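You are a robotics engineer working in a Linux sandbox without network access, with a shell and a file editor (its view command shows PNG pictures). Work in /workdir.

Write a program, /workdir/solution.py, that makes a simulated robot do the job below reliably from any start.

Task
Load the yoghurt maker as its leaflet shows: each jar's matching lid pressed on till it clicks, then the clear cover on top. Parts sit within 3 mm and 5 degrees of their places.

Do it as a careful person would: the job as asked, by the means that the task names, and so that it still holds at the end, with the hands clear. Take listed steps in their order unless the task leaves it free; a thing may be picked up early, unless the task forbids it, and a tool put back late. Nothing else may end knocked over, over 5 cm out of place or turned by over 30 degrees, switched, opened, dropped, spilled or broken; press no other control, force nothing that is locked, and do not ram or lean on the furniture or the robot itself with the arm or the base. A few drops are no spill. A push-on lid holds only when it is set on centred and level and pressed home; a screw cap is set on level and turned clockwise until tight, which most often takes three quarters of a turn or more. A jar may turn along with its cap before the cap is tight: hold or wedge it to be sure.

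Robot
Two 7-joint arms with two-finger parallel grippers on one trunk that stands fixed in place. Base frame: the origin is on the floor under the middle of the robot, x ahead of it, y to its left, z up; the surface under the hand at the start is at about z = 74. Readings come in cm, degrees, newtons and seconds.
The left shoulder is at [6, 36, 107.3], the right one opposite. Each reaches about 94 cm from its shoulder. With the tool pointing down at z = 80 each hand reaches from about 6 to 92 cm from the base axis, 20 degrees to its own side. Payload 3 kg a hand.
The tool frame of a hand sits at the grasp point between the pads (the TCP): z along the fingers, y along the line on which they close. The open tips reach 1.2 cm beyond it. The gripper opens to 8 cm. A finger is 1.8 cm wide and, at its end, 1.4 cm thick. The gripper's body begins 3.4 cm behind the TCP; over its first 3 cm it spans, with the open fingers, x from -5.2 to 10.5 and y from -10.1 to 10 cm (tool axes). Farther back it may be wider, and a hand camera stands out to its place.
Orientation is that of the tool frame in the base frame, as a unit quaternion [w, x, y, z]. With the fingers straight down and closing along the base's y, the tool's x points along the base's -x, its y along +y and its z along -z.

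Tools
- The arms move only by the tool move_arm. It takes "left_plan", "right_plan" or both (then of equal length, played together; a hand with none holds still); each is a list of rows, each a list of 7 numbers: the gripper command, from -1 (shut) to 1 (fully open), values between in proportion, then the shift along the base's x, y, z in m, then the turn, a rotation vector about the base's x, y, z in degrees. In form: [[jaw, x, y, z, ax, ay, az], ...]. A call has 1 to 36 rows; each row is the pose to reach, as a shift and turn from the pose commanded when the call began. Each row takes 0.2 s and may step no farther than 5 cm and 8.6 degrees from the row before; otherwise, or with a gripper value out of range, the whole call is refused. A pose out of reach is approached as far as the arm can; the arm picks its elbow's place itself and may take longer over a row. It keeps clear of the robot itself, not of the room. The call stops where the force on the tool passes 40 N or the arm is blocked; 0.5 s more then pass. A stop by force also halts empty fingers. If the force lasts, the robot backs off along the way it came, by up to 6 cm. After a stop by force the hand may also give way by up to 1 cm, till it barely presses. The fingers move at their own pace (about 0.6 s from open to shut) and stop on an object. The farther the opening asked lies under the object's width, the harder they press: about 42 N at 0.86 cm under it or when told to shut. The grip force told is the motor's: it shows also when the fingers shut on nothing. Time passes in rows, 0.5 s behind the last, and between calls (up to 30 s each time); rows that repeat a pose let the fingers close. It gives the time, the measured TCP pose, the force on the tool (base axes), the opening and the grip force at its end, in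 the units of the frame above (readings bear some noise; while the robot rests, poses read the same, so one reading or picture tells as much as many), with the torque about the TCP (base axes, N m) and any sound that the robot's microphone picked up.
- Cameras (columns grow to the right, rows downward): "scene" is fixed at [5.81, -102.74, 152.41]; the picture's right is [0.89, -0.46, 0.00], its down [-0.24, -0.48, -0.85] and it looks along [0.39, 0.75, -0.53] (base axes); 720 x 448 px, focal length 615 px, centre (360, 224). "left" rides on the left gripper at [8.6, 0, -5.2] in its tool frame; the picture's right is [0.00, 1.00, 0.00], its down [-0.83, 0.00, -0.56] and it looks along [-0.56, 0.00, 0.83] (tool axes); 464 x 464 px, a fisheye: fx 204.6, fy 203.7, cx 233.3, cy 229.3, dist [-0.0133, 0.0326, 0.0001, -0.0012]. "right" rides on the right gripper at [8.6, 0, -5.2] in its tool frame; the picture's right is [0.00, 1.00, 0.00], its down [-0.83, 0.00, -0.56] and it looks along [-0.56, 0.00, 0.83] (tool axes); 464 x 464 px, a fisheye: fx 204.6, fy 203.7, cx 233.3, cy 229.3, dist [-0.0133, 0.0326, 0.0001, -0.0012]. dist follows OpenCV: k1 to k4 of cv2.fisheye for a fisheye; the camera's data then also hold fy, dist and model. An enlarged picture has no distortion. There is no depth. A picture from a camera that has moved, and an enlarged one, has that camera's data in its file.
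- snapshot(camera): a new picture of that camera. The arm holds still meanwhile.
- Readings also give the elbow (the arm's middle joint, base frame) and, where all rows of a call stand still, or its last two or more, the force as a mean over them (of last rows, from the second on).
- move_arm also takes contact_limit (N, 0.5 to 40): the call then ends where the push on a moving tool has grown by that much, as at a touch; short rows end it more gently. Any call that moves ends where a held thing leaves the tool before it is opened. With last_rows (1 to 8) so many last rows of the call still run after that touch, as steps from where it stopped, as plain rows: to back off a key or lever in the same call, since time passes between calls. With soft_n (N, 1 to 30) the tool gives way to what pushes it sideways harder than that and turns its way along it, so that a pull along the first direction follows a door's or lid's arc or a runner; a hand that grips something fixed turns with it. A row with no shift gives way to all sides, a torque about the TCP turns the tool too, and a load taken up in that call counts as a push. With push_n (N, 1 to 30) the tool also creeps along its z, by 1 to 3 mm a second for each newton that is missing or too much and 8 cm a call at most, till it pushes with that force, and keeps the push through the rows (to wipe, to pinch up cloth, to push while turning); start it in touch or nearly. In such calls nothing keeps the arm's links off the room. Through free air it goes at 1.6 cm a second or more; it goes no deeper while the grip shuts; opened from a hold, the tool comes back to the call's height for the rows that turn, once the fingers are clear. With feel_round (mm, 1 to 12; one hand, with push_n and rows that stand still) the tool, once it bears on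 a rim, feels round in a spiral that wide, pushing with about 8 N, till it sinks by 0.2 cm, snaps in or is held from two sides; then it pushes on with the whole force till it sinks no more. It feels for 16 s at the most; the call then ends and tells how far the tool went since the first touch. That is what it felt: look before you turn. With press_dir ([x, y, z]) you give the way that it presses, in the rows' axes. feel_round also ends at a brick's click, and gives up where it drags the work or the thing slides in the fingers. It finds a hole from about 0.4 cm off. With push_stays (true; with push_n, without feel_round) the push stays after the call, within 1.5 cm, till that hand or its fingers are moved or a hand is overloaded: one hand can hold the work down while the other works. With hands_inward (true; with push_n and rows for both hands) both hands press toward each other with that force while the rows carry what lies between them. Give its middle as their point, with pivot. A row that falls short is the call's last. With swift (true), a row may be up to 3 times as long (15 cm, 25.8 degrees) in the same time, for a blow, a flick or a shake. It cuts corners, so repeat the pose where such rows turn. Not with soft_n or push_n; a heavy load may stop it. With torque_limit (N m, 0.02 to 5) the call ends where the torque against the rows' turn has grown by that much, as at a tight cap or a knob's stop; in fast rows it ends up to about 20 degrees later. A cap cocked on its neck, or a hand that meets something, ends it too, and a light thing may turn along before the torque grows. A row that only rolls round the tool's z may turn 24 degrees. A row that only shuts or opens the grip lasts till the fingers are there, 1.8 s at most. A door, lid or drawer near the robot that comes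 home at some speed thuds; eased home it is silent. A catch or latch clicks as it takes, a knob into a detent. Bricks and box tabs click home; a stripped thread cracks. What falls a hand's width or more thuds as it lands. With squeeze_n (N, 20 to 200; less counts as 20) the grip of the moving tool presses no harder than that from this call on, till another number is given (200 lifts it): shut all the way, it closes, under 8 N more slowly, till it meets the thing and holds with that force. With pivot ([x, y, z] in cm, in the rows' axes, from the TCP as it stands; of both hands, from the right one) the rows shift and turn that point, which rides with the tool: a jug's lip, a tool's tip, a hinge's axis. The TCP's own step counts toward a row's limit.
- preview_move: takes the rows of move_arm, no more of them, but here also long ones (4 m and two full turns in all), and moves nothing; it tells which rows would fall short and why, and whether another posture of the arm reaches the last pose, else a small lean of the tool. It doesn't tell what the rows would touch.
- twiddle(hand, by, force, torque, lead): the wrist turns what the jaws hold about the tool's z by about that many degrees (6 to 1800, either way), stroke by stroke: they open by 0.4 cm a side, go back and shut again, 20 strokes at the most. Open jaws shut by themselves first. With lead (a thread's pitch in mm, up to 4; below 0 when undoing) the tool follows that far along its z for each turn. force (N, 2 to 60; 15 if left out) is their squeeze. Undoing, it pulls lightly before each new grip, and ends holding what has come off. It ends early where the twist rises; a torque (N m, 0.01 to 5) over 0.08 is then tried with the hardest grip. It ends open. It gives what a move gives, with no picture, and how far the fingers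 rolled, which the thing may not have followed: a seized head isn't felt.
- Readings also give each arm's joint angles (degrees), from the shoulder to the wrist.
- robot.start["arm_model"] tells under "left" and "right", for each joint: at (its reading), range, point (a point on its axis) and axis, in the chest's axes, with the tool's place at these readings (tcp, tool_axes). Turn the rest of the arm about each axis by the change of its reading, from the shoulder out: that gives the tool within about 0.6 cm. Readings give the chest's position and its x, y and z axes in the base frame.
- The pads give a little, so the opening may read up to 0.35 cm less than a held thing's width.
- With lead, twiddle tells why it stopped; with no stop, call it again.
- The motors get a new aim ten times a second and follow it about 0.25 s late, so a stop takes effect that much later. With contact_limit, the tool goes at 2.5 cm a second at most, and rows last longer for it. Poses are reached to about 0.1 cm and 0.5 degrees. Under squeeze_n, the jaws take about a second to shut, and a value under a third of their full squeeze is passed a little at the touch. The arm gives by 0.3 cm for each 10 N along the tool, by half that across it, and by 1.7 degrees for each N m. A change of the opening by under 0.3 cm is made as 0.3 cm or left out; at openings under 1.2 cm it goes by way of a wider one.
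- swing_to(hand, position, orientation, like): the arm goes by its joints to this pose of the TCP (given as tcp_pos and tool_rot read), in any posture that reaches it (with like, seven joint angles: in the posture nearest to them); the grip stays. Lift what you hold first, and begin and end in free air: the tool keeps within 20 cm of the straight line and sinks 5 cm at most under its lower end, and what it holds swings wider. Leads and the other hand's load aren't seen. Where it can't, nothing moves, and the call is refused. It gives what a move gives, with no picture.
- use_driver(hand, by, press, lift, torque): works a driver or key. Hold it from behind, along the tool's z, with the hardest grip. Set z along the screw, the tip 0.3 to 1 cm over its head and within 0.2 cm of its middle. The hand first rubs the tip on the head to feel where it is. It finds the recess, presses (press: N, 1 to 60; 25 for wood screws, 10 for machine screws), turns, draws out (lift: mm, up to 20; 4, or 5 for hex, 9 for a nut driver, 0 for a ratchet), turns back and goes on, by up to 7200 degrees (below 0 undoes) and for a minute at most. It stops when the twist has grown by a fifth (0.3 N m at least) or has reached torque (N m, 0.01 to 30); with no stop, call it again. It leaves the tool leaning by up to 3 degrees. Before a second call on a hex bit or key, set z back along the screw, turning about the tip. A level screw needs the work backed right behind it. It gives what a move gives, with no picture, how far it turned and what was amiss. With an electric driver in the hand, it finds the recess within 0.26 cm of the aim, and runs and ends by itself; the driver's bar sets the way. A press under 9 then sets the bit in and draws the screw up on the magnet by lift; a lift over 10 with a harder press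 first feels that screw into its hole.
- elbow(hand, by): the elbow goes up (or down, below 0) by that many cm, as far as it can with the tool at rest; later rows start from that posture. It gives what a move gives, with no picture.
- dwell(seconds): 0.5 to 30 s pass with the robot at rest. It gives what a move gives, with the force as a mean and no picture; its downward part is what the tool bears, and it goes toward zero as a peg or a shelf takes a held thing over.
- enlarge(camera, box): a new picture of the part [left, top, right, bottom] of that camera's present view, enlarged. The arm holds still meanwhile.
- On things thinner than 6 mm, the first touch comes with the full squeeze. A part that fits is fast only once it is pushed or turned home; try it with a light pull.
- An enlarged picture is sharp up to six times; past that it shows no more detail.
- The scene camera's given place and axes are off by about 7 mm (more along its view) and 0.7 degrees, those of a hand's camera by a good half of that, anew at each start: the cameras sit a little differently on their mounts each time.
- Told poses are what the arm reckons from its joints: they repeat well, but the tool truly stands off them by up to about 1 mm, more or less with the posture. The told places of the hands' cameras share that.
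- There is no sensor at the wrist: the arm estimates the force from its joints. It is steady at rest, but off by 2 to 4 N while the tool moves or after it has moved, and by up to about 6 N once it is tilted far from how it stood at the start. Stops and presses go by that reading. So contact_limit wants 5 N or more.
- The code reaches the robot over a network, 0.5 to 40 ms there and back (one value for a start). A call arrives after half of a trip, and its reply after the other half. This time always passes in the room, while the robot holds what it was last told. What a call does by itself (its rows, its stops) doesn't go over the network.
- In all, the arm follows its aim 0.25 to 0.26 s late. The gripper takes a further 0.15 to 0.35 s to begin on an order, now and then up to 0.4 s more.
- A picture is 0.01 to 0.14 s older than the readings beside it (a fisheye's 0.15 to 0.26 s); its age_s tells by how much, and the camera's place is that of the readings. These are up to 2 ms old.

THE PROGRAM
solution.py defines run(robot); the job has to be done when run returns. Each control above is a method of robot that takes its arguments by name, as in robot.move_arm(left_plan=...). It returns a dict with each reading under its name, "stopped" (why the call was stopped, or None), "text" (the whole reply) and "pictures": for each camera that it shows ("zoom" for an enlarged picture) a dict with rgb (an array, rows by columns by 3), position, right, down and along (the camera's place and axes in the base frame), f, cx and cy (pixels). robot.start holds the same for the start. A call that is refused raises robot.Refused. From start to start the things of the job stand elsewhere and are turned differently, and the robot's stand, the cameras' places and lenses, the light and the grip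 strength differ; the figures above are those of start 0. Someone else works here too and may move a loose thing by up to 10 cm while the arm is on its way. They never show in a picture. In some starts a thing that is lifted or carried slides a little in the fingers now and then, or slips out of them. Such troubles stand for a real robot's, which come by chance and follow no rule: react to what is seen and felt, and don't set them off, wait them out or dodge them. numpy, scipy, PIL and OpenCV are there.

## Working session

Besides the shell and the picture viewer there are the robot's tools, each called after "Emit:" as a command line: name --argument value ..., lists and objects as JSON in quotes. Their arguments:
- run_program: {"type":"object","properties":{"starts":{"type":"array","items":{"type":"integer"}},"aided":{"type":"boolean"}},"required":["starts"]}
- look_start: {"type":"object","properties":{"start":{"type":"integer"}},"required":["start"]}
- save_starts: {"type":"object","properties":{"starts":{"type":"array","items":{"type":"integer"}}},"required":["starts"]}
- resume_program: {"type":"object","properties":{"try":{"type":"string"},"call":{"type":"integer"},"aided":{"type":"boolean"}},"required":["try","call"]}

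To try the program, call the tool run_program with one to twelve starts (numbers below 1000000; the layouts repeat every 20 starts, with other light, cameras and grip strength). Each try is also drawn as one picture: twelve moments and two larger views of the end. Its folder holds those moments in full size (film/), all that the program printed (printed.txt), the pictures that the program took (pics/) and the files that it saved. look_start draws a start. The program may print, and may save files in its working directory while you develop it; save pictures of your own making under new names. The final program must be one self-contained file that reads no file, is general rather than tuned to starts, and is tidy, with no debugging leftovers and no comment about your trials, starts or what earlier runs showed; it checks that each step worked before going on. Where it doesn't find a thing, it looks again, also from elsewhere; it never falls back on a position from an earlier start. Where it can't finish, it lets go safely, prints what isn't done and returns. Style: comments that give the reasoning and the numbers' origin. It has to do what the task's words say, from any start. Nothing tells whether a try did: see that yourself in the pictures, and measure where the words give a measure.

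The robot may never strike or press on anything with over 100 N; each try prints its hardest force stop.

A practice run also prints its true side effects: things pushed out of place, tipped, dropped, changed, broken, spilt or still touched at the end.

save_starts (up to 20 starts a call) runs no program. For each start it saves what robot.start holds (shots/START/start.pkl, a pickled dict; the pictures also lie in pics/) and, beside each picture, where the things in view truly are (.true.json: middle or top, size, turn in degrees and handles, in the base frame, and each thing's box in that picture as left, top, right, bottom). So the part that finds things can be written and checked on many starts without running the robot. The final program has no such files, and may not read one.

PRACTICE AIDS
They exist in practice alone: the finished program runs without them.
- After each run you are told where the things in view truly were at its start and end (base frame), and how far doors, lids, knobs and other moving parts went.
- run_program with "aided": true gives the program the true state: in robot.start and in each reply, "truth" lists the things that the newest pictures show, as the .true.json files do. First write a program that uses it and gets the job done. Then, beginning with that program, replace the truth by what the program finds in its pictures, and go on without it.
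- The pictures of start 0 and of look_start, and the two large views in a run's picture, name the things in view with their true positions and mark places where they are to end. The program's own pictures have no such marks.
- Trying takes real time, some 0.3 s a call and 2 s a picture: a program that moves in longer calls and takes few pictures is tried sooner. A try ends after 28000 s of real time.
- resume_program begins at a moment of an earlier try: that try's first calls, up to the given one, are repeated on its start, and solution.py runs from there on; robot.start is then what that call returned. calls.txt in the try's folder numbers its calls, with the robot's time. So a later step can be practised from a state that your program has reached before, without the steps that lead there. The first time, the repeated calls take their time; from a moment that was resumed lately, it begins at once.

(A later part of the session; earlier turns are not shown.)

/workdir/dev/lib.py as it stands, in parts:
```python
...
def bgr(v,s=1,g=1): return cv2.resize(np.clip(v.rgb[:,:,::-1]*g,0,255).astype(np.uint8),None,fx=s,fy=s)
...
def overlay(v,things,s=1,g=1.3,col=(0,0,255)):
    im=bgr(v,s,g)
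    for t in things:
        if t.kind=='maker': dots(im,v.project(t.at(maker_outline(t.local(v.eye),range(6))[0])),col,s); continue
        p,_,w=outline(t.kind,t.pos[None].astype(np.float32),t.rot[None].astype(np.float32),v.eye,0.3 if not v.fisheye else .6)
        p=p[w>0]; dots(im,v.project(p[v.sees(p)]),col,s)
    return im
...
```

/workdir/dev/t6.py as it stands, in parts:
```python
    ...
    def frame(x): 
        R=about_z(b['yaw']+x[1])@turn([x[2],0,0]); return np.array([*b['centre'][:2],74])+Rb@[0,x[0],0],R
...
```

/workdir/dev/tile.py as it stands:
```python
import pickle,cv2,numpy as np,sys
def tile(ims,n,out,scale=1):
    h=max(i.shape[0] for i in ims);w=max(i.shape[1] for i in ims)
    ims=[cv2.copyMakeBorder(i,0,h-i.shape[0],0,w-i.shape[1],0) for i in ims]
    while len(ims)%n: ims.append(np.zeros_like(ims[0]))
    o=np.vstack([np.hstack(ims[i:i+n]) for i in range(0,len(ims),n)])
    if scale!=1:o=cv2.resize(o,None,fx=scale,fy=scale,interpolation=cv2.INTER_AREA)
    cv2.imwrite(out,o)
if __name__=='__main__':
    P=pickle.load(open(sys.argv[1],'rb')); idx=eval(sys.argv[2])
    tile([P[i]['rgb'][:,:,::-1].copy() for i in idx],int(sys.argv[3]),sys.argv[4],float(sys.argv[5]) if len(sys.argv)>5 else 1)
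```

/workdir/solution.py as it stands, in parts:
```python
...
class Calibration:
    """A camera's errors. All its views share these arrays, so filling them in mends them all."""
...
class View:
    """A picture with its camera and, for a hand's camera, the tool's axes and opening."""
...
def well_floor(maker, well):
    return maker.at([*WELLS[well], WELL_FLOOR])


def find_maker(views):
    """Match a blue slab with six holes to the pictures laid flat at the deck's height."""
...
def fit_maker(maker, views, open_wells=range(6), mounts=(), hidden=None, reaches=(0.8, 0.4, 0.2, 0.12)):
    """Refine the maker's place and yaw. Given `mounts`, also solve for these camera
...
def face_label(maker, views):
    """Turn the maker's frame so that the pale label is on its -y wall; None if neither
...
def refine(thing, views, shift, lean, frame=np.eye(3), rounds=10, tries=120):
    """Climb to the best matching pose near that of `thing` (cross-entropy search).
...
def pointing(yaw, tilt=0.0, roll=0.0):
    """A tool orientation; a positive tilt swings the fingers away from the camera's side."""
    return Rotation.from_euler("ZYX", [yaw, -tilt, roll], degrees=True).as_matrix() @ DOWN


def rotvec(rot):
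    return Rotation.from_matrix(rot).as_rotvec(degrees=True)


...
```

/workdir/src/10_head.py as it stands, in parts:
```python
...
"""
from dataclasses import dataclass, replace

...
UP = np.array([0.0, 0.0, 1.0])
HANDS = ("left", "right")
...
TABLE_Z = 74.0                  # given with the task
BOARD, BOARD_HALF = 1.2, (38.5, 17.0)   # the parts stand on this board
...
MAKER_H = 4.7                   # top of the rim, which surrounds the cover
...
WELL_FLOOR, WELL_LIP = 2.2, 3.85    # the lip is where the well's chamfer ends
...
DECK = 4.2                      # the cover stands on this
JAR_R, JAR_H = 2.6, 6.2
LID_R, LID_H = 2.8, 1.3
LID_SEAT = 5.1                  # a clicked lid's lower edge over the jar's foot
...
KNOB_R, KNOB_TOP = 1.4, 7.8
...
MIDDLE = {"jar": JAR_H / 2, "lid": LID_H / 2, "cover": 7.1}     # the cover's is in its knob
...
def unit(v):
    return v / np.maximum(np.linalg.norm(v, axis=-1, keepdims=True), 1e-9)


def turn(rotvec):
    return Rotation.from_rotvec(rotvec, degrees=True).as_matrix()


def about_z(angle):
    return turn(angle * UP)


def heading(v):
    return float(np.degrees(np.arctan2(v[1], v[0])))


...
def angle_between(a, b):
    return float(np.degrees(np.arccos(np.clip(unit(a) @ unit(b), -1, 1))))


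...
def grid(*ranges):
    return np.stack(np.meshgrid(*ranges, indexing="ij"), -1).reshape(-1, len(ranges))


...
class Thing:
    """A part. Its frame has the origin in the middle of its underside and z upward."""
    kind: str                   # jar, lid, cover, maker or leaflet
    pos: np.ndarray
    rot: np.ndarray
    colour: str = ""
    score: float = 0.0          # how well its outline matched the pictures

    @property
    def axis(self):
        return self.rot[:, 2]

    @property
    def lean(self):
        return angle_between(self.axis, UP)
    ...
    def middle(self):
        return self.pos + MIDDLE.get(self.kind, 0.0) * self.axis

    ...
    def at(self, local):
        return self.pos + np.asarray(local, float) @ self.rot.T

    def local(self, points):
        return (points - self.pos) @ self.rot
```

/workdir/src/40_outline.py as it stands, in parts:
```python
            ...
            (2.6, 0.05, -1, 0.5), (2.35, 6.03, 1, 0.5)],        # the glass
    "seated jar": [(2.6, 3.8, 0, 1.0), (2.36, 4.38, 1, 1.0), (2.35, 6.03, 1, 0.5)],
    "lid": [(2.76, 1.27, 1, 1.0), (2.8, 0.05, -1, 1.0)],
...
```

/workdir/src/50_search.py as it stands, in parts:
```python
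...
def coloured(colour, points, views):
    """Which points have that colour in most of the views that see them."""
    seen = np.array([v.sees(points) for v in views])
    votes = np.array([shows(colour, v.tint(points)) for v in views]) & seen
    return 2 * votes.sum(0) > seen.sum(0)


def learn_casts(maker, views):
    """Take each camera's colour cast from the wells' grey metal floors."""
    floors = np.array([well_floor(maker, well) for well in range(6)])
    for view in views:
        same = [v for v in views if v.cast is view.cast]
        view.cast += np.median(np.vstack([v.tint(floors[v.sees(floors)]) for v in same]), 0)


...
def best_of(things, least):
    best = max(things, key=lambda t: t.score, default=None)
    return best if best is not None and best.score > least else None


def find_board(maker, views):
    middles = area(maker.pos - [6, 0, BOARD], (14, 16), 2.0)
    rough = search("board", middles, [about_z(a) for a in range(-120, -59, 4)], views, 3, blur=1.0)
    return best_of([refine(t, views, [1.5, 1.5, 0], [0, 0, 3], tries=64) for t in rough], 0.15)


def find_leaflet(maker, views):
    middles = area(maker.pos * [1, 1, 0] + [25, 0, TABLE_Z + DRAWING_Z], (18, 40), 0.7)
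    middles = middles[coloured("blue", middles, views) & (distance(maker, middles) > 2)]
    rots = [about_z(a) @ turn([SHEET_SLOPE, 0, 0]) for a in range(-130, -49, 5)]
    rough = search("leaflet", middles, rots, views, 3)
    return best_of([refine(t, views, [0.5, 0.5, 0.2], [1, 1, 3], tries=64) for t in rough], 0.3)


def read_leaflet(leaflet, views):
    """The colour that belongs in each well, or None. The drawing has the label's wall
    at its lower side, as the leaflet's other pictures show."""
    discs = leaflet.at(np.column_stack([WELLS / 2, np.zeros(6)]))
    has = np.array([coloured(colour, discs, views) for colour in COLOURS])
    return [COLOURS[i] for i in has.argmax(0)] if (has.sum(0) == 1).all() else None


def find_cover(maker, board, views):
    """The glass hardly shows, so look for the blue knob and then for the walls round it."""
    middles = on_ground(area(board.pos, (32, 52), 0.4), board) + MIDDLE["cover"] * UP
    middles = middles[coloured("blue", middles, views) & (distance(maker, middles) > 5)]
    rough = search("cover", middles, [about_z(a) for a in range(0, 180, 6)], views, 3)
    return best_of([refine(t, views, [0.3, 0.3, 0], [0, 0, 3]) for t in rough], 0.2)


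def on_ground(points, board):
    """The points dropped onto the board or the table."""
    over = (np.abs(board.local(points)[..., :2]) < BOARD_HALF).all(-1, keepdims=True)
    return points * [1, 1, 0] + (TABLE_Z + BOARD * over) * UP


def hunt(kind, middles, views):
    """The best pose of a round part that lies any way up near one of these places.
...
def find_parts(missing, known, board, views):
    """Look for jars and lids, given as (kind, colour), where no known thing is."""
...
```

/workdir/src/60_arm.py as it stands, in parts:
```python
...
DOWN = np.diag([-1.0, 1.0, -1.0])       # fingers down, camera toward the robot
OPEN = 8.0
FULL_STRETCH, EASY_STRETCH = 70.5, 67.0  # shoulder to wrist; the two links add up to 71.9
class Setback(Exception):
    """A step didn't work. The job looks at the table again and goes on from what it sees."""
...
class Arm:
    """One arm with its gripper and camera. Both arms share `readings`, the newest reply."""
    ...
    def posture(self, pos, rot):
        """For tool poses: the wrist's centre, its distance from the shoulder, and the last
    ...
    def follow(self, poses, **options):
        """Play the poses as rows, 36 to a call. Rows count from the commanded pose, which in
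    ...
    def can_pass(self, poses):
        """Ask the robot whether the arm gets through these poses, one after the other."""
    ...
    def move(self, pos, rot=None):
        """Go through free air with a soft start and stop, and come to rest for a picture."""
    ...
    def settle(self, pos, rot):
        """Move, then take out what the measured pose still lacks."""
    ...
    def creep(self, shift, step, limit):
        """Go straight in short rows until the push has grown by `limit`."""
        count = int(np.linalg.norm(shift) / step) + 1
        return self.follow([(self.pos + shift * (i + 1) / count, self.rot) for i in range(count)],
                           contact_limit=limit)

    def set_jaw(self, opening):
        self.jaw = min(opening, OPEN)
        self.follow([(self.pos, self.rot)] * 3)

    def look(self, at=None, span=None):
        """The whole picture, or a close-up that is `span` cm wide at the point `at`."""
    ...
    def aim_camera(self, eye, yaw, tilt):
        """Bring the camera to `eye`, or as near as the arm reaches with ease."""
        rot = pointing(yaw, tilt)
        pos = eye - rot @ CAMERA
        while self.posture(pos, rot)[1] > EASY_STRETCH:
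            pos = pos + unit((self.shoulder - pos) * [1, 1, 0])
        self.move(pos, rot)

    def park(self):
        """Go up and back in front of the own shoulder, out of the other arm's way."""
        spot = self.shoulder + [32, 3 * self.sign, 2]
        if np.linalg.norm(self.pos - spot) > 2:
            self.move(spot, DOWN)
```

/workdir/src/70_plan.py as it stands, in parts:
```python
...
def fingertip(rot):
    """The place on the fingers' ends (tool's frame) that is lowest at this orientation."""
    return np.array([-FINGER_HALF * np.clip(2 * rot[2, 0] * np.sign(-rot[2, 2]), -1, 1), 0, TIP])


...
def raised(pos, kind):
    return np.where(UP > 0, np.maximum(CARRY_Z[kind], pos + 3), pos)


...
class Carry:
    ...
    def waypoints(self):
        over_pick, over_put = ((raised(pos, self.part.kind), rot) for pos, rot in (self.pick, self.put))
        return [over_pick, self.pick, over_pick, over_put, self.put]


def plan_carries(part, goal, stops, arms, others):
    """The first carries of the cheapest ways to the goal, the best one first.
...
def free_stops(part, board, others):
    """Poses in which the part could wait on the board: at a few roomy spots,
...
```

```bash
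cd /workdir && python3 - <<'E'
p='src/60_arm.py'; s=open(p).read()
s=s.replace('''        while self.posture(pos, rot)[1] > EASY_STRETCH:
            pos = pos + unit((self.shoulder - pos) * [1, 1, 0])
''','''        for _ in range(4):
            stretch = self.posture(pos, rot)[1]
            pos = pos + unit((self.shoulder - pos) * [1, 1, 0]) * (stretch - np.clip(stretch, 27, EASY_STRETCH))
''').replace("[32, 3 * self.sign, 2]","[30, 0, 3]")
open(p,'w').write(s)
E
cat > src/80_handle.py <<'E'


# ---------------------------------------------------------------- handling one part

def look_closely(arm, part, yaw, board):
    """The part's pose from two close-ups, just before it is gripped."""
    height, span = (22, 32) if part.kind == "cover" else (20, 12)
    views = []
    for side in (-1, 1):
        eye = part.middle * [1, 1, 0] + about_z(yaw) @ [-8, 6 * side, 0] + (TABLE_Z + BOARD + height) * UP
        arm.aim_camera(eye, yaw, 0)
        views.append(arm.look(part.middle, span))
    if not coloured(part.colour or "blue", part.middle[None], views)[0]:
        raise Setback(f"the {part.name} isn't where it was")
    level = about_z(heading(part.rot[:, 0]))
    standing = fit_standing(replace(part, pos=on_ground(part.middle, board), rot=level), views, 0.25)
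    free = refine(part, views, 0.2, 3)
    if part.kind != "cover" and max(standing.score, free.score) < 0.9 * USUAL_SCORE[part.kind]:
        near = part.middle + grid(*[[-1.1, 0, 1.1]] * 3)
        free = best_of([free, replace(hunt(part.kind, near, views), colour=part.colour)], -1)
    # A free fit always gains a little, but is less sure than one that stands on the known level.
    seen = standing if standing.score > free.score - 0.08 else free
    if seen.score < LEAST_SCORE[part.kind]:
        raise Setback(f"the {part.name} isn't where it was")
    return seen


class Hold:
    """A part in the fingers. `held` is its pose in the tool's frame."""

    def __init__(self, arm, part):
        self.arm, self.part = arm, part
        # The jaws have centred the part and squared it to their faces.
        tool = arm.tool
        rot = tool.rot.T @ part.rot
        rot = turn([np.degrees(np.arcsin(rot[1, 2])) * c for c in unit(np.cross([0, 1, 0], rot[:, 2]))]) @ rot
        self.held = replace(part, pos=tool.local(part.middle) * [1, 0, 1] - MIDDLE[part.kind] * rot[:, 2], rot=rot)
        self.looks = self.observe(self.held)

    @property
    def now(self):
        return self.arm.tool.carry(self.held)

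    def firm(self):
        return abs(self.arm.gap - WIDTH[self.part.kind] + 0.1) < 0.45

    def observe(self, guess):
        """Fit the part in a close-up. Between the pads it can only slide and swivel."""
        tool = self.arm.tool
        guess = tool.carry(guess)
        views = [self.arm.look() if guess.kind == "cover" else self.arm.look(guess.middle, 10)]
        fits = [refine(guess, views, [d, 0, d], [0, 15 * d, 0], tool.rot) for d in (0.08, 0.3, 0.8)]
        return tool.inverse().carry(best_of(fits, -1))

    def check(self):
        """Follow a slide in the fingers. Only the change since the first close-up counts,
        as the fit's own bias is the same in both."""
        if not self.firm():
            raise Setback(f"the {self.part.name} slipped out")
        looks = self.observe(self.looks)
        if np.linalg.norm(looks.middle - self.looks.middle) > 0.12 or angle_between(looks.axis, self.looks.axis) > 2:
            self.held, self.looks = looks.carry(self.looks.inverse().carry(self.held)), looks

    def tool_for(self, goal):
        """The tool's pose that brings the part to the goal, turning as little as it can."""
        now = self.now
        if self.part.kind == "cover":
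            rot = goal.rot @ self.held.rot.T
        else:
            rot = turn(unit(np.cross(now.axis, goal.axis)) * angle_between(now.axis, goal.axis)) @ self.arm.rot
        return goal.pos - rot @ self.held.pos, rot

    def lower(self, goal, above):
        """Let the part down from `above` its goal until it touches. Returns how high it stopped."""
        pos, rot = self.tool_for(goal)
        self.arm.move(raised(pos, self.part.kind), rot)
        self.arm.settle(pos + above * UP, rot)
        self.arm.creep(-(above + 0.5) * UP, 0.15, TOUCH)
        return self.height_over(goal)

    def feel_in(self, goal):
        """Search in a small spiral under a light push, for a part that has stopped on an edge."""
        self.arm.follow([(self.arm.pos, self.arm.rot)] * 2, push_n=9, feel_round=3, press_dir=[0, 0, -1])
        return self.height_over(goal)

    def height_over(self, goal):
        if not self.firm():
            raise Setback(f"the {self.part.name} slipped out")
        return self.now.middle[2] - goal.middle[2]

    def release(self):
        self.arm.set_jaw(WIDTH[self.part.kind] + PLAY)
        self.arm.move(raised(self.arm.pos, self.part.kind))


TOUCH = 8.0         # twice the force reading's error while the arm moves


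def take(carry):
    """Come down round the part, grip it and lift it."""
    arm, part, (pos, rot) = carry.arm, carry.part, carry.pick
    arm.jaw = WIDTH[part.kind] + PLAY
    arm.move(raised(pos, part.kind), rot)
    above = {"jar": 5.0, "lid": 2.5, "cover": 3.0}[part.kind]       # the fingertips are still over the part
    arm.settle(pos + above * UP, rot)
    arm.creep(pos - arm.pos, 0.35, TOUCH)
    if arm.pos[2] > pos[2] + 0.4:
        raise Setback(f"the hand met something on its way down to the {part.name}")
    arm.set_jaw(0)
    hold = Hold(arm, part)
    if not hold.firm():
        hold.release()
        raise Setback(f"the fingers missed the {part.name}")
    return hold


def press(arm, lid):
    """Press the lid's middle with the shut fingertips. Returns whether it clicked."""
    pos = lid.at(LID_H * UP) - arm.rot @ fingertip(arm.rot)
    arm.set_jaw(0)
    for force in (28, 38):      # a click takes up to about 25 N
        arm.move(pos + 0.6 * UP)
        clicked = heard_click(arm.creep(-3.0 * UP, 0.1, force))
        if clicked:
            break
    arm.move(raised(pos, "lid"))
    return clicked


def heard_click(reply):
    sounds = reply["text"].partition("heard")[2]
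    return "snap" in sounds or "click" in sounds
E
python3 - <<'E'
p='/workdir/src/10_head.py'; s=open(p).read()
s+='''
    def carry(self, other):
        """`other`, given in this thing's frame, in the frame that this thing is given in."""
        return replace(other, pos=self.at(other.pos), rot=self.rot @ other.rot)

    def inverse(self):
        return replace(self, pos=-self.pos @ self.rot, rot=self.rot.T)
'''
open(p,'w').write(s)
E
cat > src/90_job.py <<'E'


# ---------------------------------------------------------------- the job

# Camera stations of the left hand (the right one mirrors them): the place from the
# maker's foot, yaw and tilt. Together they show all of the board from three sides.
OVERVIEW = [((-24, 22, 30), 20, -12), ((-12, 32, 33), 0, -12), ((-1, 24, 29), -40, -5),
            ((-11, 11, 33), 0, -12), ((-19, 2, 30), 0, 20)]
ELSEWHERE = [((-30, 6, 26), 0, -15), ((-20, 36, 24), -30, -10), ((-4, 34, 24), -20, 5), ((2, 10, 26), 20, 10)]
# Widely different yaws part a camera's own errors from the maker's place.
ROUND_MAKER = [((-6, 13, 25), -70, -10), ((-6, 0, 30), 0, -12), ((-9, -10, 25), 60, 0)]
MAX_SETBACKS = 14


class Job:
    def __init__(self, robot):
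        self.robot = robot
        readings = dict(robot.start)
        self.arms = [Arm(robot, side, readings) for side in HANDS]
        self.maker = self.board = self.leaflet = None
        self.colours = None         # for each well, from the leaflet
        self.loose = []             # the parts that are not in their places
        self.placed = set()         # (kind, well); the cover counts as well 0's
        self.clicked = set()        # wells
        self.hold = None

    # ---- what belongs where

    def goal(self, kind, well):
        if kind == "cover":
            return Thing(kind, self.maker.at(DECK * UP), self.maker.rot)
        return Thing(kind, well_floor(self.maker, well) + (kind == "lid") * LID_SEAT * UP, np.eye(3),
                     self.colours[well])

    def open_places(self):
        """In the leaflet's order: all jars, all lids, the cover. The far wells come first,
        as a hand that leans out to them needs the room over the near ones."""
        wells = sorted(range(6), key=lambda well: -well_floor(self.maker, well)[0])
        places = [(kind, well) for kind in ("jar", "lid") for well in wells] + [("cover", 0)]
        return [place for place in places if place not in self.placed]

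    def load(self):
        return [self.goal(*place) for place in self.placed]

    def things(self):
        return [self.board, self.maker, self.leaflet] + self.load() + self.loose

    def missing(self):
        wanted = Counter((kind, self.goal(kind, well).colour) for kind, well in self.open_places())
        return list((wanted - Counter((part.kind, part.colour) for part in self.loose)).elements())

    # ---- looking

    def use(self, arm):
        for other in self.arms:
            if other is not arm:
                other.park()

    def tour(self, stations, middle, span=None):
        views = []
        for arm in self.arms:
            self.use(arm)
            arm.jaw = OPEN
            for (x, y, z), yaw, tilt in stations:
                arm.aim_camera(middle + [x, arm.sign * y, z], arm.sign * yaw, tilt)
                views.append(arm.look(middle + DECK * UP, span) if span else arm.look())
        return views

    def refit_maker(self, maker, views, **options):
        empty = [well for well in range(6) if ("jar", well) not in self.placed]
        parts = [t for t in self.load() + self.loose + ([self.hold.now] if self.hold else []) if t.kind != "cover"]
        return fit_maker(maker, views, empty, parts, **options)

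    def get_bearings(self):
        """Find the maker, calibrate the hands' cameras on it, and read the leaflet."""
        views = [arm.first_view for arm in self.arms] + [View(self.robot.start["pictures"]["scene"], Calibration())]
        rough = find_maker(views)
        views = []
        for stations in (OVERVIEW, ELSEWHERE):
            views += self.tour(stations, rough.pos if rough else (self.arms[0].shoulder[0] + 55, 0, TABLE_Z) * np.ones(3))
            rough = find_maker(views)
            if rough is None:
                continue
            close = self.tour(ROUND_MAKER, rough.pos, 28)
            maker = fit_maker(rough, close, mounts=[arm.calibration.mount for arm in self.arms],
                              reaches=(1.2, 0.8, 0.5, 0.3, 0.15, 0.12))
            self.maker = face_label(maker, views + close) if maker.score > 0.5 else None
            if self.maker is None:
                continue
            learn_casts(self.maker, close)
            self.board, self.leaflet = find_board(self.maker, views), find_leaflet(self.maker, views)
            self.colours = self.board and self.leaflet and read_leaflet(self.leaflet, views)
            if self.colours:
                return views
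        return None

    def is_there(self, kind, well, views):
        goal = self.goal(kind, well)
        if kind == "jar":
            goal = replace(goal, kind="seated jar")
        seen = fit_standing(goal, views, 0.1)
        top = seen.at({"jar": 4.4, "lid": LID_H, "cover": KNOB_TOP}[kind] * UP)
        return (seen.score > 0.72 * USUAL_SCORE[seen.kind] and np.linalg.norm(seen.pos - goal.pos) < 0.4
                and coloured(goal.colour or "blue", top[None], views)[0])

    def take_stock(self, views):
        """Find all loose parts anew; for what is missing, look from elsewhere too."""
        self.loose = []
        for again in (False, True):
            if again:
                views = views + self.tour(ELSEWHERE, self.maker.pos)
            if ("cover", "") in self.missing():
                self.loose += filter(None, [find_cover(self.maker, self.board, views)])
            self.loose += find_parts([m for m in self.missing() if m[0] != "cover"], self.things(), self.board, views)
            if not self.missing():
                break

    def survey(self):
        """After a surprise nothing is taken for granted, not even the maker's place."""
        views = self.tour(OVERVIEW, self.maker.pos)
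        self.loose = []
        close = self.tour(ROUND_MAKER[1:], self.maker.pos, 30)
        maker = self.refit_maker(self.maker, close)
        if maker.score > 0.4:
            self.maker = maker
        for kind, well in self.open_places():       # a part that fell may have fallen home
            if (kind == "jar" or ("jar", well) in self.placed) and self.is_there(kind, well, close):
                self.placed.add((kind, well))
        self.take_stock(views)

    # ---- moving parts

    def plan(self, part, place, arms):
        """The best first carry toward the place that the robot confirms it can reach."""
        others, goal = [t for t in self.things() if t is not part], self.goal(*place)
        carries = plan_carries(part, goal, [], self.arms, others)
        if part.kind == "cover":    # it fits either way round
            carries += plan_carries(part, replace(goal, rot=about_z(180) @ goal.rot), [], self.arms, others)
        elif not carries or carries[0].cost > REGRIP_COST:
            carries = plan_carries(part, goal, free_stops(part, self.board, others), self.arms, others)
        carries.sort(key=lambda c: c.cost + 3 * (c.arm not in arms))
        return carries

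    def confirmed(self, carries):
        for carry in carries:
            self.use(carry.arm)
            if carry.arm.can_pass(carry.waypoints()):
                return carry
        raise Setback("no part that is due can be gripped and brought to its place")

    def choose(self):
        """The next part and its place. Tipped parts wait until the board has room."""
        places = self.open_places()
        options = [(carries[0].cost + 3 * rank, place, carries) for rank, place in enumerate(places)
                   for part in self.loose if place[0] == places[0][0] and part.name == self.goal(*place).name
                   for carries in [self.plan(part, place, self.arms)] if carries]
        if not options:
            raise Setback(f"no {places[0][0]} that is due was found where it can be gripped")
        _, place, carries = min(options, key=lambda option: option[0])
        return place, self.confirmed(carries)

    def aim(self, place, goal):
        """The goal as the carrying hand's own camera sees it, so that its errors cancel."""
        kind, well = place
        arm = self.hold.arm
        if kind == "lid":
            jar = replace(self.goal("jar", well), kind="seated jar")
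            seen = fit_standing(jar, [arm.look(goal.pos, 9)], 0.12)
            shift, found = seen.pos - jar.pos, seen.score > LEAST_SCORE[seen.kind]
        else:
            seen = self.refit_maker(self.maker, [arm.look(goal.pos, 15) if kind == "jar" else arm.look()],
                                    reaches=(0.4, 0.2, 0.12))
            shift, found = seen.at(self.maker.local(goal.pos)) - goal.pos, seen.score > 0.25
        if not found or np.linalg.norm(shift) > 0.6:
            raise Setback(f"the place for the {goal.name} isn't where it was")
        return replace(goal, pos=goal.pos + shift)

    def seat(self, place, goal):
        """Set the held part into its place. It meets an edge, if any, this high over it:"""
        edge = {"jar": DECK - WELL_FLOOR, "lid": JAR_H - LID_SEAT, "cover": MAKER_H - DECK}[goal.kind]
        hold = self.hold
        for _ in range(3):
            hold.check()
            aim = self.aim(place, goal)
            if hold.lower(aim, edge + 0.9) < 0.45 * edge or hold.feel_in(aim) < 0.45 * edge:
                return aim
            hold.arm.move(raised(hold.arm.pos, goal.kind))
        raise Setback(f"the {goal.name} doesn't go home")

    def let_go(self):
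        hold, self.hold = self.hold, None
        hold.release()

    def step(self):
        """Move one part: into its place, or to a stop on the way there."""
        place, carry = self.choose()
        part = look_closely(carry.arm, carry.part, heading(np.cross(carry.pick[1][:, 1], UP)), self.board)
        self.loose[self.loose.index(carry.part)] = part
        carry = self.confirmed(self.plan(part, place, [carry.arm]))
        arm, goal = carry.arm, carry.goal
        self.hold = take(carry)
        self.loose.remove(part)
        for pose in carry.waypoints()[2:4]:
            arm.move(*pose)
        if np.linalg.norm(goal.pos - self.goal(*place).pos) > 1:
            self.hold.check()
            self.hold.lower(goal, 1.5)
            self.let_go()
            self.loose.append(goal)
            return
        goal = self.seat(place, goal)
        self.let_go()
        if not self.is_there(*place, [arm.look() if goal.kind == "cover" else arm.look(goal.middle, 10)]):
            raise Setback(f"the {goal.name} isn't seen in its place")
        self.placed.add(place)
        if goal.kind == "lid":
            if press(arm, goal):
                self.clicked.add(place[1])
            else:
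                print("no click")

    def make_safe(self):
        """Put back what is still held, and lift both hands clear."""
        if self.hold is not None:
            try:
                self.hold.arm.move(raised(self.hold.arm.pos, self.hold.part.kind))
                self.hold.check()
                self.hold.lower(self.hold.part, 2.0)
            except Setback as why:
                print(why)
            self.let_go()
        for arm in self.arms:
            if arm.pos[2] < CARRY_Z["cover"]:
                arm.move(raised(arm.pos, "cover"))

    def work(self):
        views = self.get_bearings()
        if views is None:
            return
        self.take_stock(views)
        setbacks = 0
        while self.open_places() and setbacks < MAX_SETBACKS:
            try:
                self.step()
            except (Setback, self.robot.Refused) as why:
                print(f"Looking again: {why}")
                setbacks += 1
                self.make_safe()
                self.survey()

    def report(self):
        if not self.colours:
            return "Nothing is done: the yoghurt maker, its board or its leaflet wasn't found."
        undone = [f"the {self.goal(*place).name} isn't in its place" for place in self.open_places()]
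        undone += [f"a {self.colours[well]} lid hasn't clicked" for kind, well in self.placed
                   if kind == "lid" and well not in self.clicked]
        return "Not done: " + "; ".join(undone) if undone else "Done: six jars, six clicked lids and the cover."


def run(robot):
    job = Job(robot)
    job.work()
    job.make_safe()
    job.use(None)
    print(job.report())
E
sed -i 's/^from dataclasses/from collections import Counter\nfrom dataclasses/' src/10_head.py
cat > dev/debug.py <<'E'


# ======================= development logging (not part of the final program)
import pickle as _pk, time as _tm, traceback as _tb
np.set_printoptions(precision=2, suppress=True, linewidth=200)
_P=[]; _L=[]; _N=[0]; _S={}
def _f(x):
    if isinstance(x,Thing): return f"<{x.name} {x.pos} lean {x.lean:.1f} yaw {heading(x.rot[:,0]):.1f} s{x.score:.2f}>"
    if isinstance(x,Carry):
        e=lambda r:(Rotation.from_matrix(r@DOWN).as_euler('ZYX',degrees=True)*[1,-1,1]).round()
        return f"<carry {x.arm.side} {x.part.name} {x.pick[0]} {e(x.pick[1])} -> {x.put[0]} {e(x.put[1])} c{x.cost:.1f}>"
    if isinstance(x,Hold): return f"<hold {_f(x.held)} gap {x.arm.gap} F{x.arm.readings[x.arm.side+'_gripper_force']}>"
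    if isinstance(x,(list,tuple)): return '['+', '.join(_f(y) for y in x if not isinstance(y,View))+']'
    if isinstance(x,float): return f'{x:.2f}'
    return str(x)
def _log(*a): _L.append(f"c{_N[0]} p{len(_P)} t{_S.get('t',0):.0f} "+' '.join(_f(x) for x in a))
def _spy(owner,name,extra=None):
    fn=owner[name] if isinstance(owner,dict) else getattr(owner,name)
    def w(*a,**k):
        r=fn(*a,**k); _log(name,r,*(extra(*a,**k) if extra else ())); return r
    owner.__setitem__(name,w) if isinstance(owner,dict) else setattr(owner,name,w)
_g=globals()
for _n in ('look_closely','take','press','fit_maker','find_board','find_leaflet','read_leaflet','hunt'):
    if _n in _g: _spy(_g,_n)
for _n in ('confirmed','aim','is_there'): _spy(Job,_n)
_spy(Job,'take_stock',lambda s,*a:[s.loose,'missing',s.missing()])
_spy(Hold,'observe'); _spy(Hold,'check',lambda s:[s.held,s.arm.gap])
for _n in('lower','feel_in'): _spy(Hold,_n,lambda s,*a,**k:[s.now,s.arm.pos,s.arm.gap])
_fs=fit_standing
def fit_standing(t,views,sh):
    r=_fs(t,views,sh)
    if len(views)<=2: _log('  standing',r)
    return r
_look=Arm.look
def _lk(s,*a,**k):
    v=_look(s,*a,**k); p={k:x for k,x in v.pic.items() if k!='rgb'}
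    p['jpg']=cv2.imencode('.jpg',v.pic['rgb'][...,::-1],[cv2.IMWRITE_JPEG_QUALITY,96,cv2.IMWRITE_JPEG_SAMPLING_FACTOR,cv2.IMWRITE_JPEG_SAMPLING_FACTOR_444])[1]
    _P.append(dict(pic=p,tool=v.tool,gap=v.gap,hand=s.side,tag=f'c{_N[0]}',tcp=s.pos)); return v
Arm.look=_lk
_print=print
def print(*a): _log('PRINT',*a); _print(f'c{_N[0]}',*[str(x)[:150] for x in a])
class _Robot:
    def __init__(s,r): s._r=r; s.start=r.start; s.Refused=r.Refused
    def __getattr__(s,n):
        def call(**k):
            r=getattr(s._r,n)(**k); _N[0]+=1; _S['t']=r.get('time_s',_S.get('t',0))
            if r.get('stopped') or 'heard' in r['text'] or 'feel_round' in k or 'short' in r['text']:
                _log('  reply',n,(r.get('stopped') or '')[:90],[x[:200] for x in r['text'].split('\n') if any(w in x for w in('heard','felt','feel','short','first touch'))])
            for t in r.get('truth') or []:
                key=(t['name'],tuple(t.get('centre',())),t.get('tilt'))
                if key not in _S and any(w in t['name'] for w in('jar','cover','yoghurt maker')): _S[key]=1; _log('  TRUTH',t['name'],t.get('centre'),t.get('yaw'),t.get('tilt'))
            return r
        return call
_run=run; _ji=Job.__init__
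def _jinit(s,r): _ji(s,r); _S['job']=s
Job.__init__=_jinit
def run(robot):
    try: _run(_Robot(robot))
    except Exception: _log(_tb.format_exc()); _print(_tb.format_exc()[-700:])
    finally:
        j=_S['job']; _log('cpu',_tm.process_time())
        open('log.txt','w').write('\n'.join(_L)+'\n'); _pk.dump(_P[:280],open('pics.pkl','wb'))
        _pk.dump(({a.side:(a.calibration.mount,a.calibration.cast) for a in j.arms},[(t.kind,t.pos,t.rot) for t in(j.maker,j.board,j.leaflet) if t]),open('cal.pkl','wb'))
E
cat > dev/build.sh <<'E'
#!/bin/sh
# usage: dev/build.sh [final]   (default: with logging wrapper; extra python lines may follow in $EXTRA)
cd /workdir
if [ "$1" = final ]; then cat src/*.py > solution.py; else cat src/*.py dev/debug.py > solution.py; echo "$EXTRA" >> solution.py; fi
python3 -B -c "import solution" && wc -l solution.py
E
chmod +x dev/build.sh; EXTRA="MAX_SETBACKS=2" dev/build.sh
```

```text
1454 solution.py
```

Emit:
run_program --starts '[14]' --aided true

```text
start 14: the program ran to its end; ended at 244 s after 139 calls; force stops 0; side effects: none; picture: runs/011_start14/film.png
truly, at the start (base frame, cm): yoghurt maker middle [63.6, 8.7, 77.5], turned -86.0 degrees; white yoghurt jar middle [56.7, 40.8, 78.3], turned 20.0 degrees; white yoghurt jar middle [70.8, 29.1, 78.3], turned -115.0 degrees; pink yoghurt jar middle [45.9, 42.1, 78.3], turned -2.0 degrees; pink yoghurt jar middle [59.0, 29.8, 78.3], turned -40.0 degrees; green yoghurt jar middle [67.5, 36.5, 78.3], turned -86.0 degrees; green yoghurt jar middle [40.2, 27.0, 78.3], turned -180.0 degrees; clear cover middle [65.2, -17.4, 79.1], turned -86.0 degrees; white jar lid middle [42.3, -7.1, 75.8], turned -10.0 degrees; white jar lid middle [42.8, 19.2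, 75.8], turned 142.0 degrees; pink jar lid middle [51.4, -12.7, 75.8], turned -47.0 degrees; pink jar lid middle [41.0, 8.8, 75.8], turned -81.0 degrees; green jar lid middle [46.1, -29.0, 75.8], turned -49.0 degrees; green jar lid middle [47.5, 1.7, 75.8], turned -86.0 degrees; long wooden board middle [56.6, 8.3, 74.6], turned -86.0 degrees; red napkin middle [85.1, -21.5, 76.5], its own corners [[89.2, -12.0, 74.2], [82.6, -18.8, 74.1], [84.6, -32.9, 74.1], [90.2, -17.2, 74.1]], 17% lying open
truly, at the end (base frame, cm): yoghurt maker middle [63.5, 9.2, 77.5], turned -88.0 degrees; white yoghurt jar middle [67.0, 16.9, 80.5], turned -39.0 degrees; white yoghurt jar middle [70.8, 29.1, 78.3], turned -115.0 degrees; pink yoghurt jar middle [45.9, 42.1, 78.3], turned -2.0 degrees; pink yoghurt jar middle [67.3, 9.4, 80.5], turned -71.0 degrees; green yoghurt jar middle [67.5, 36.5, 78.3], turned -86.0 degrees; green yoghurt jar middle [67.6, 1.9, 80.5], turned 160.0 degrees; clear cover middle [65.3, -17.4, 79.1], turned -86.0 degrees; white jar lid middle [42.3, -7.1, 75.8], turned -10.0 degrees; white jar lid middle [42.8, 19.2, 75.8], turned 142.0 degrees; pink jar lid middle [51.4, -12.7, 75.8], turned -47.0 degrees; pink jar lid middle [41.0, 8.8, 75.8], turned -81.0 degrees; green jar lid middle [46.1, -29.0, 75.8], turned -49.0 degrees; green jar lid middle [47.5, 1.7, 75.8], turned -86.0 degrees; long wooden board middle [56.6, 8.3, 74.6], turned -86.0 degrees
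c111 Looking again: the white jar isn't seen in its place
on.py", line 1387, in run
    job.work()
    ~~~~~~~~^^
  File "solution.py", line 1374, in work
    self.survey()
    ~~~~~~~~~~~^^
  File "solution.py", line 1247, in survey
    close = self.tour(ROUND_MAKER[1:], self.maker.pos, 30)
  File "solution.py", line 1187, in tour
    self.use(arm)
    ~~~~~~~~^^^^^
  File "solution.py", line 1182, in use
    other.park()
    ~~~~~~~~~~^^
  File "solution.py", line 845, in park
    self.move(spot, DOWN)
    ~~~~~~~~~^^^^^^^^^^^^
  File "solution.py", line 799, in move
    raise Setback(reply["stopped"])
<run_path>.Setback: stopped in row 12 (left hand): the arm was blocked (forearm on something outside); the commanded pose is now the measured one
```

```bash
cd /workdir; wc -l src/*; cut -c1-260 runs/011_start14/log.txt | grep -v "^c[0-9] .*TRUTH" | head -90
```

```text
  114 src/10_head.py
  108 src/20_view.py
  135 src/30_maker.py
  127 src/40_outline.py
   34 src/45_solids.py
  169 src/50_search.py
  158 src/60_arm.py
  148 src/70_plan.py
  132 src/80_handle.py
  265 src/90_job.py
 1390 total
c36 p16 t61 fit_maker <maker [63.63  8.72 75.21] lean 0.0 yaw -86.8 s0.87>
c36 p16 t61 find_board <board [56.57  8.29 74.01] lean 0.0 yaw -86.7 s0.44>
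c36 p16 t61 find_leaflet <leaflet [87.92 -1.83 79.98] lean 58.9 yaw -77.4 s0.78>
c36 p16 t61 read_leaflet [white, white, pink, pink, green, green]
c36 p16 t61 hunt <jar [70.78 29.01 75.27] lean 0.4 yaw 0.3 s0.44>
c36 p16 t61 take_stock None [<cover [ 65.02 -17.44  75.2 ] lean 0.0 yaw 93.3 s0.58>, <white lid [42.88 19.25 75.2 ] lean 0.0 yaw 0.0 s0.79>, <green lid [47.47  1.78 75.2 ] lean 0.0 yaw 0.0 s0.78>, <pink lid [ 51.31 -12.6   75.2 ] lean 0.0 yaw 0.0 s0.77>, <pink
c37 p16 t61   reply preview_move  [right hand would fall short: row 3, 4, 5, 6, 7, 8, 9 (row 3: the arm would meet the other arm; short by 2.5 cm and 12.0 degrees; another posture of the arm reaches the last pose)]
c38 p16 t61   reply preview_move  [right hand would fall short: row 3, 4, 8, 9 (row 3: the arm would meet the other arm; short by 1.4 cm and 7.0 degrees; another posture of the arm reaches the last pose)]
c39 p16 t61   reply preview_move  [right hand would fall short: row 3, 4, 5, 6, 7, 8, 9 (row 3: the arm would meet the other arm; short by 3.2 cm and 15.0 degrees; another posture of the arm reaches the last pose)]
c40 p16 t61   reply preview_move  [right hand would fall short: row 3, 4, 5, 8, 9 (row 3: the arm would meet the other arm; short by 3.1 cm and 15.0 degrees; another posture of the arm reaches the last pose)]
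c42 p16 t83 confirmed <carry left green jar [40.24 27.15 79.4 ] [-10.  -5.   0.] -> [67.79  1.44 81.61] [-30.  -5.   0.] c1.6>
c46 p18 t88   standing <green jar [40.38 27.08 75.2 ] lean 0.0 yaw 0.0 s0.58>
c46 p18 t88 look_closely <green jar [40.38 27.08 75.2 ] lean 0.0 yaw 0.0 s0.58>
c47 p18 t88 confirmed <carry left green jar [40.38 27.08 79.4 ] [-10.  -5.   0.] -> [67.79  1.44 81.61] [-30.  -5.   0.] c1.6>
c51 p18 t97   TRUTH green yoghurt jar [40.30, 27.10, 78.30] -179.00 1
c52 p19 t97 observe <green jar [-0.76  0.    4.36] lean 173.5 yaw 170.1 s0.32>
c52 p19 t97 take <hold <green jar [-0.41  0.    4.2 ] lean 174.6 yaw 170.1 s0.58> gap 5.1 F36.2>
c53 p19 t99   TRUTH green yoghurt jar [40.30, 27.20, 90.10] -179.00 1
c54 p19 t102   TRUTH green yoghurt jar [67.70, 1.40, 90.10] 161.00 1
c55 p20 t102 observe <green jar [-0.7   0.    4.32] lean 173.8 yaw 170.1 s0.35>
c55 p20 t102 check None <green jar [-0.41  0.    4.2 ] lean 174.6 yaw 170.1 s0.58> 5.10
c56 p21 t102 fit_maker <maker [63.79  8.79 75.21] lean 0.0 yaw -87.2 s0.84>
c56 p21 t102 aim <green jar [67.9   1.48 77.41] lean 0.0 yaw 0.0 s0.00>
c57 p21 t104   TRUTH green yoghurt jar [67.80, 1.60, 90.00] 161.00 0
c58 p21 t105   TRUTH green yoghurt jar [67.80, 1.60, 83.40] 161.00 0
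c60 p21 t112   reply move_arm stopped in row 23 (left hand): the force on the tool changed by as much as was asked; the  []
c60 p21 t112   TRUTH green yoghurt jar [67.90, 1.60, 80.50] 161.00 0
c60 p21 t112 lower -0.02 <green jar [68.    1.44 77.39] lean 0.1 yaw -19.9 s0.58> [67.99  1.46 81.61] 5.10
c63 p22 t115   standing <green seated jar [68.02  1.6  77.41] lean 0.0 yaw 0.0 s0.74>
c63 p22 t115 is_there True
c64 p22 t115 confirmed <carry left pink jar [59.13 29.82 79.4 ] [-20.  -0.   0.] -> [67.37  8.92 81.61] [-50.  -0.   0.] c0.6>
c68 p24 t120   standing <pink jar [59.12 29.82 75.2 ] lean 0.0 yaw 0.0 s0.67>
c68 p24 t120 look_closely <pink jar [59.12 29.82 75.2 ] lean 0.0 yaw 0.0 s0.67>
c69 p24 t120 confirmed <carry left pink jar [59.12 29.82 79.4 ] [-20.  -0.   0.] -> [67.37  8.92 81.61] [-50.  -0.   0.] c0.6>
c75 p24 t132   TRUTH pink yoghurt jar [59.00, 29.90, 78.30] -40.00 0
c76 p25 t132 observe <pink jar [-0.31  0.    4.32] lean 179.1 yaw 159.6 s0.41>
c76 p25 t132 take <hold <pink jar [-0.    0.    4.22] lean 180.0 yaw 159.6 s0.67> gap 5.19 F35.2>
c77 p25 t134   TRUTH pink yoghurt jar [59.00, 29.90, 90.00] -40.00 0
c78 p25 t136   TRUTH pink yoghurt jar [67.40, 9.00, 90.00] -70.00 0
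c79 p26 t136 observe <pink jar [-0.25  0.    4.32] lean 179.5 yaw 159.6 s0.39>
c79 p26 t136 check None <pink jar [-0.    0.    4.22] lean 180.0 yaw 159.6 s0.67> 5.19
c80 p27 t136 fit_maker <maker [63.73  8.78 75.21] lean 0.0 yaw -86.8 s0.92>
c80 p27 t136 aim <pink jar [67.48  8.98 77.41] lean 0.0 yaw 0.0 s0.00>
c81 p27 t138   TRUTH pink yoghurt jar [67.30, 9.10, 90.10] -70.00 0
c82 p27 t139   TRUTH pink yoghurt jar [67.40, 9.00, 83.40] -70.00 0
c83 p27 t144   reply move_arm stopped in row 21 (left hand): the force on the tool changed by as much as was asked; the  []
c83 p27 t144   TRUTH pink yoghurt jar [67.50, 9.00, 80.50] -70.00 0
c83 p27 t144   TRUTH clear cover [65.30, -17.40, 79.10] -86.00 0
c83 p27 t144 lower -0.01 <pink jar [67.54  8.96 77.4 ] lean 0.1 yaw -29.3 s0.67> [67.53  8.95 81.62] 5.19
c86 p28 t147   standing <pink seated jar [67.58  9.01 77.41] lean 0.0 yaw 0.0 s0.69>
c86 p28 t147 is_there True
c87 p28 t147 confirmed <carry left white jar [56.88 40.85 79.4 ] [10. -0.  0.] -> [66.96 16.41 81.61] [-50.  -0.   0.] c0.6>
c91 p30 t153   standing <white jar [56.84 40.86 75.2 ] lean 0.0 yaw 0.0 s0.54>
c91 p30 t153 look_closely <white jar [56.84 40.86 75.2 ] lean 0.0 yaw 0.0 s0.54>
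c92 p30 t153 confirmed <carry left white jar [56.84 40.86 79.4 ] [10. -0.  0.] -> [66.96 16.41 81.61] [-50.  -0.   0.] c0.6>
c99 p31 t164 observe <white jar [-0.08  0.    4.22] lean 179.9 yaw -170.0 s0.42>
c99 p31 t164 take <hold <white jar [-0.   -0.    4.21] lean 179.6 yaw -170.0 s0.54> gap 5.11 F35.9>
c100 p31 t166   TRUTH white yoghurt jar [56.60, 40.90, 90.10] 21.00 0
c101 p31 t170   TRUTH white yoghurt jar [66.90, 16.50, 90.10] -39.00 0
c102 p32 t170 observe <white jar [-0.2   0.    4.28] lean 179.9 yaw -170.0 s0.36>
c102 p32 t170 check None <white jar [-0.12 -0.    4.27] lean 179.9 yaw -170.0 s0.54> 5.11
c103 p33 t170 fit_maker <maker [63.69  8.77 75.21] lean 0.0 yaw -86.8 s0.90>
c103 p33 t170 aim <white jar [67.02 16.47 77.41] lean 0.0 yaw 0.0 s0.00>
c104 p33 t171   TRUTH white yoghurt jar [66.90, 16.60, 90.00] -39.00 1
c105 p33 t173   TRUTH white yoghurt jar [66.90, 16.70, 83.50] -39.00 0
c106 p33 t174   TRUTH white yoghurt jar [66.80, 16.70, 83.50] -39.00 0
c107 p33 t177   reply move_arm stopped in row 13 (left hand): the force on the tool changed by as much as was asked; the  []
c107 p33 t177   TRUTH yoghurt maker [63.60, 8.80, 77.50] -86.00 0
c107 p33 t177   TRUTH white yoghurt jar [66.80, 16.60, 82.10] -39.00 0
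c107 p33 t177 lower 1.52 <white jar [67.02 16.43 78.92] lean 0.2 yaw -59.9 s0.54> [66.94 16.52 83.19] 5.11
c108 p33 t196   reply move_arm  [the left tool went since the first touch: [0.2, 0.26, -0.03]]
c108 p33 t196   TRUTH yoghurt maker [63.50, 9.20, 77.50] -88.00 0
c108 p33 t196   TRUTH white yoghurt jar [67.00, 16.90, 80.50] -39.00 0
c108 p33 t196   TRUTH pink yoghurt jar [67.30, 9.40, 80.50] -71.00 0
c108 p33 t196   TRUTH green yoghurt jar [67.60, 1.90, 80.50] 160.00 0
c108 p33 t196 feel_in -0.11 <white jar [67.21 16.69 77.29] lean 0.3 yaw -59.9 s0.54> [67.1  16.79 81.56] 5.10
c111 p34 t200   standing <white seated jar [67.07 16.64 77.41] lean 0.0 yaw 0.0 s0.29>
c111 p34 t200 is_there False
c111 p34 t200 PRINT Looking again: the white jar isn't seen in its place
c139 p46 t244   reply move_arm stopped in row 12 (left hand): the arm was blocked (forearm on something outside); the com []
c139 p46 t244 Traceback (most recent call last):
  File "solution.py", line 1369, in work
    self.step()
    ~~~~~~~~~^^
  File "solution.py", line 1339, in step
    raise Setback(f"the {goal.name} isn't seen in its place")
<run_path>.Setback: the white jar isn't seen in its place

During handling of the above exception, another exception occurred:
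```

View /workdir/runs/011_start14/film.png

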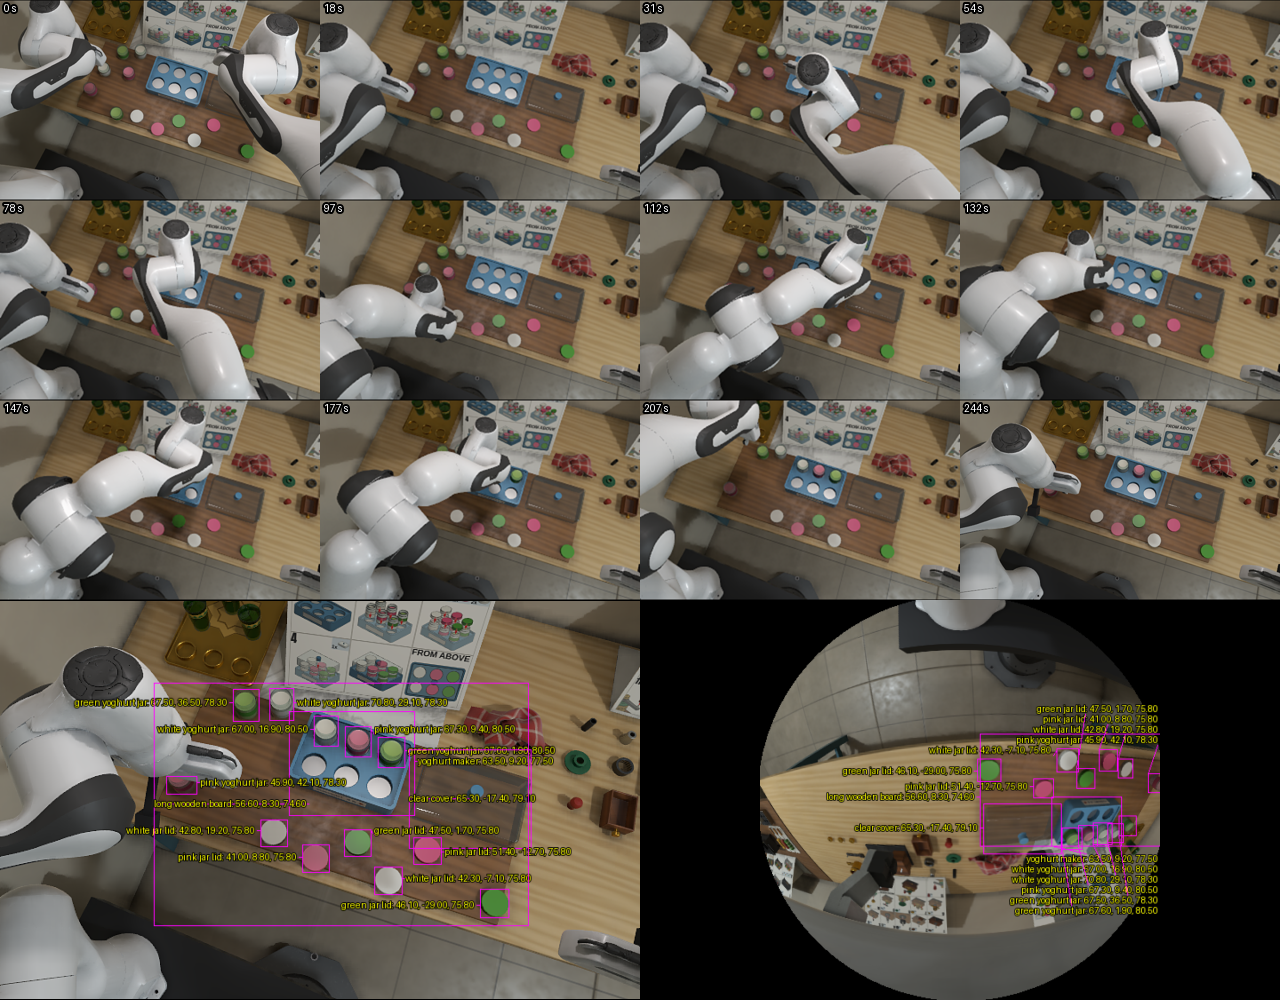

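```bash
cd /workdir && cat >> dev/lib.py <<'E'
def load_run(run):
    run=sorted(glob.glob(f'/workdir/runs/*{run}'))[-1]; V,m=load(run); c,th=pickle.load(open(run+'/cal.pkl','rb'))
    for h in HANDS: m[h].mount[:],m[h].cast[:]=c[h]
    for v,p in zip(V,pickle.load(open(run+'/pics.pkl','rb'))): v.T=Thing('tool',p['tcp'],p['tool'])
    return V,m,[Thing(*t) for t in th]
E
cat > dev/show.py <<'E'
from lib import *
V,m,F=load_run(sys.argv[1]); I=eval(sys.argv[2]); n=int(sys.argv[3]) if len(sys.argv)>3 else 3
tile([bgr(V[i],min(1,3/n),1.2) for i in I],n,'dev/a.png')
E
cat > dev/v.py <<'E'
from lib import *
V,m,F=load_run('011_start14'); print(m['left'].mount,m['right'].mount)
h=Thing('jar',np.array([0,0,4.21]),DOWN)
tile([overlay(V[i],[V[i].T.carry(h)]) for i in(25,31,32)]+[bgr(V[26]),bgr(V[33]),bgr(V[28])],3,'dev/a.png')
E
python3 dev/v.py
cat > dev/probe2.py <<'E'

def run(robot):
    np.set_printoptions(precision=2, suppress=True, linewidth=200)
    job=Job(robot); L=[]
    mv=Arm.move
    def move(s,pos,rot=None):
        try: mv(s,pos,rot)
        except Setback as e: L.append(str(e))
        L.append(f"{s.side[0]} {s.pos.round()} err {s.pos-pos} elbow {np.round(s.readings[s.side+'_elbow'])} q {np.round(s.readings[s.side+'_joint angles'])} t{s.readings['time_s']}")
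    Arm.move=move; Arm.look=lambda *a:None
    M=np.array([63.6,8.7,75.2]); job.arms[1].park(); a=job.arms[0]; job.arms=[a]
    for k in range(2):
        job.tour(OVERVIEW,M); a.park(); job.tour(ROUND_MAKER,M); a.park()
        a.readings.update(robot.elbow(hand='left',by=20)); L.append(f"ELBOW {a.readings['left_elbow']} {a.pos} {a.readings['left_joint angles']} t{a.readings['time_s']}")
    for P in([67,16,91.],[60,1,91.]):
        P=np.array(P); R=pointing(-50); a.move(P,R); a.move(P-4*UP,R)
        for st,d in((.3,1),(.15,.6),(.15,.6),(.15,.6),(.15,1.2),(.3,1.2)):
            p=a.pos; a.creep(-d*UP,st,8); L.append(f'   creep {a.pos-p+d*UP} {rotvec(a.rot@R.T)}')
        for d in([.05,0,0],[.05,0,0],[-.05,0,0],[-.05,0,0],[0,.05,0],[0,-.05,0],[0,0,.5],[0,0,-.5]):
            p=a.pos; mv(a,p+d); L.append(f'   nudge {d} {a.pos-p}')
    open('log.txt','w').write('\n'.join(L))
E
cat src/*.py dev/probe2.py > solution.py
```

```text
[ 0.33 -0.27  0.47 -0.53 -0.19  0.31] [ 0.09 -0.04  0.33 -0.02  0.16  0.48]
```

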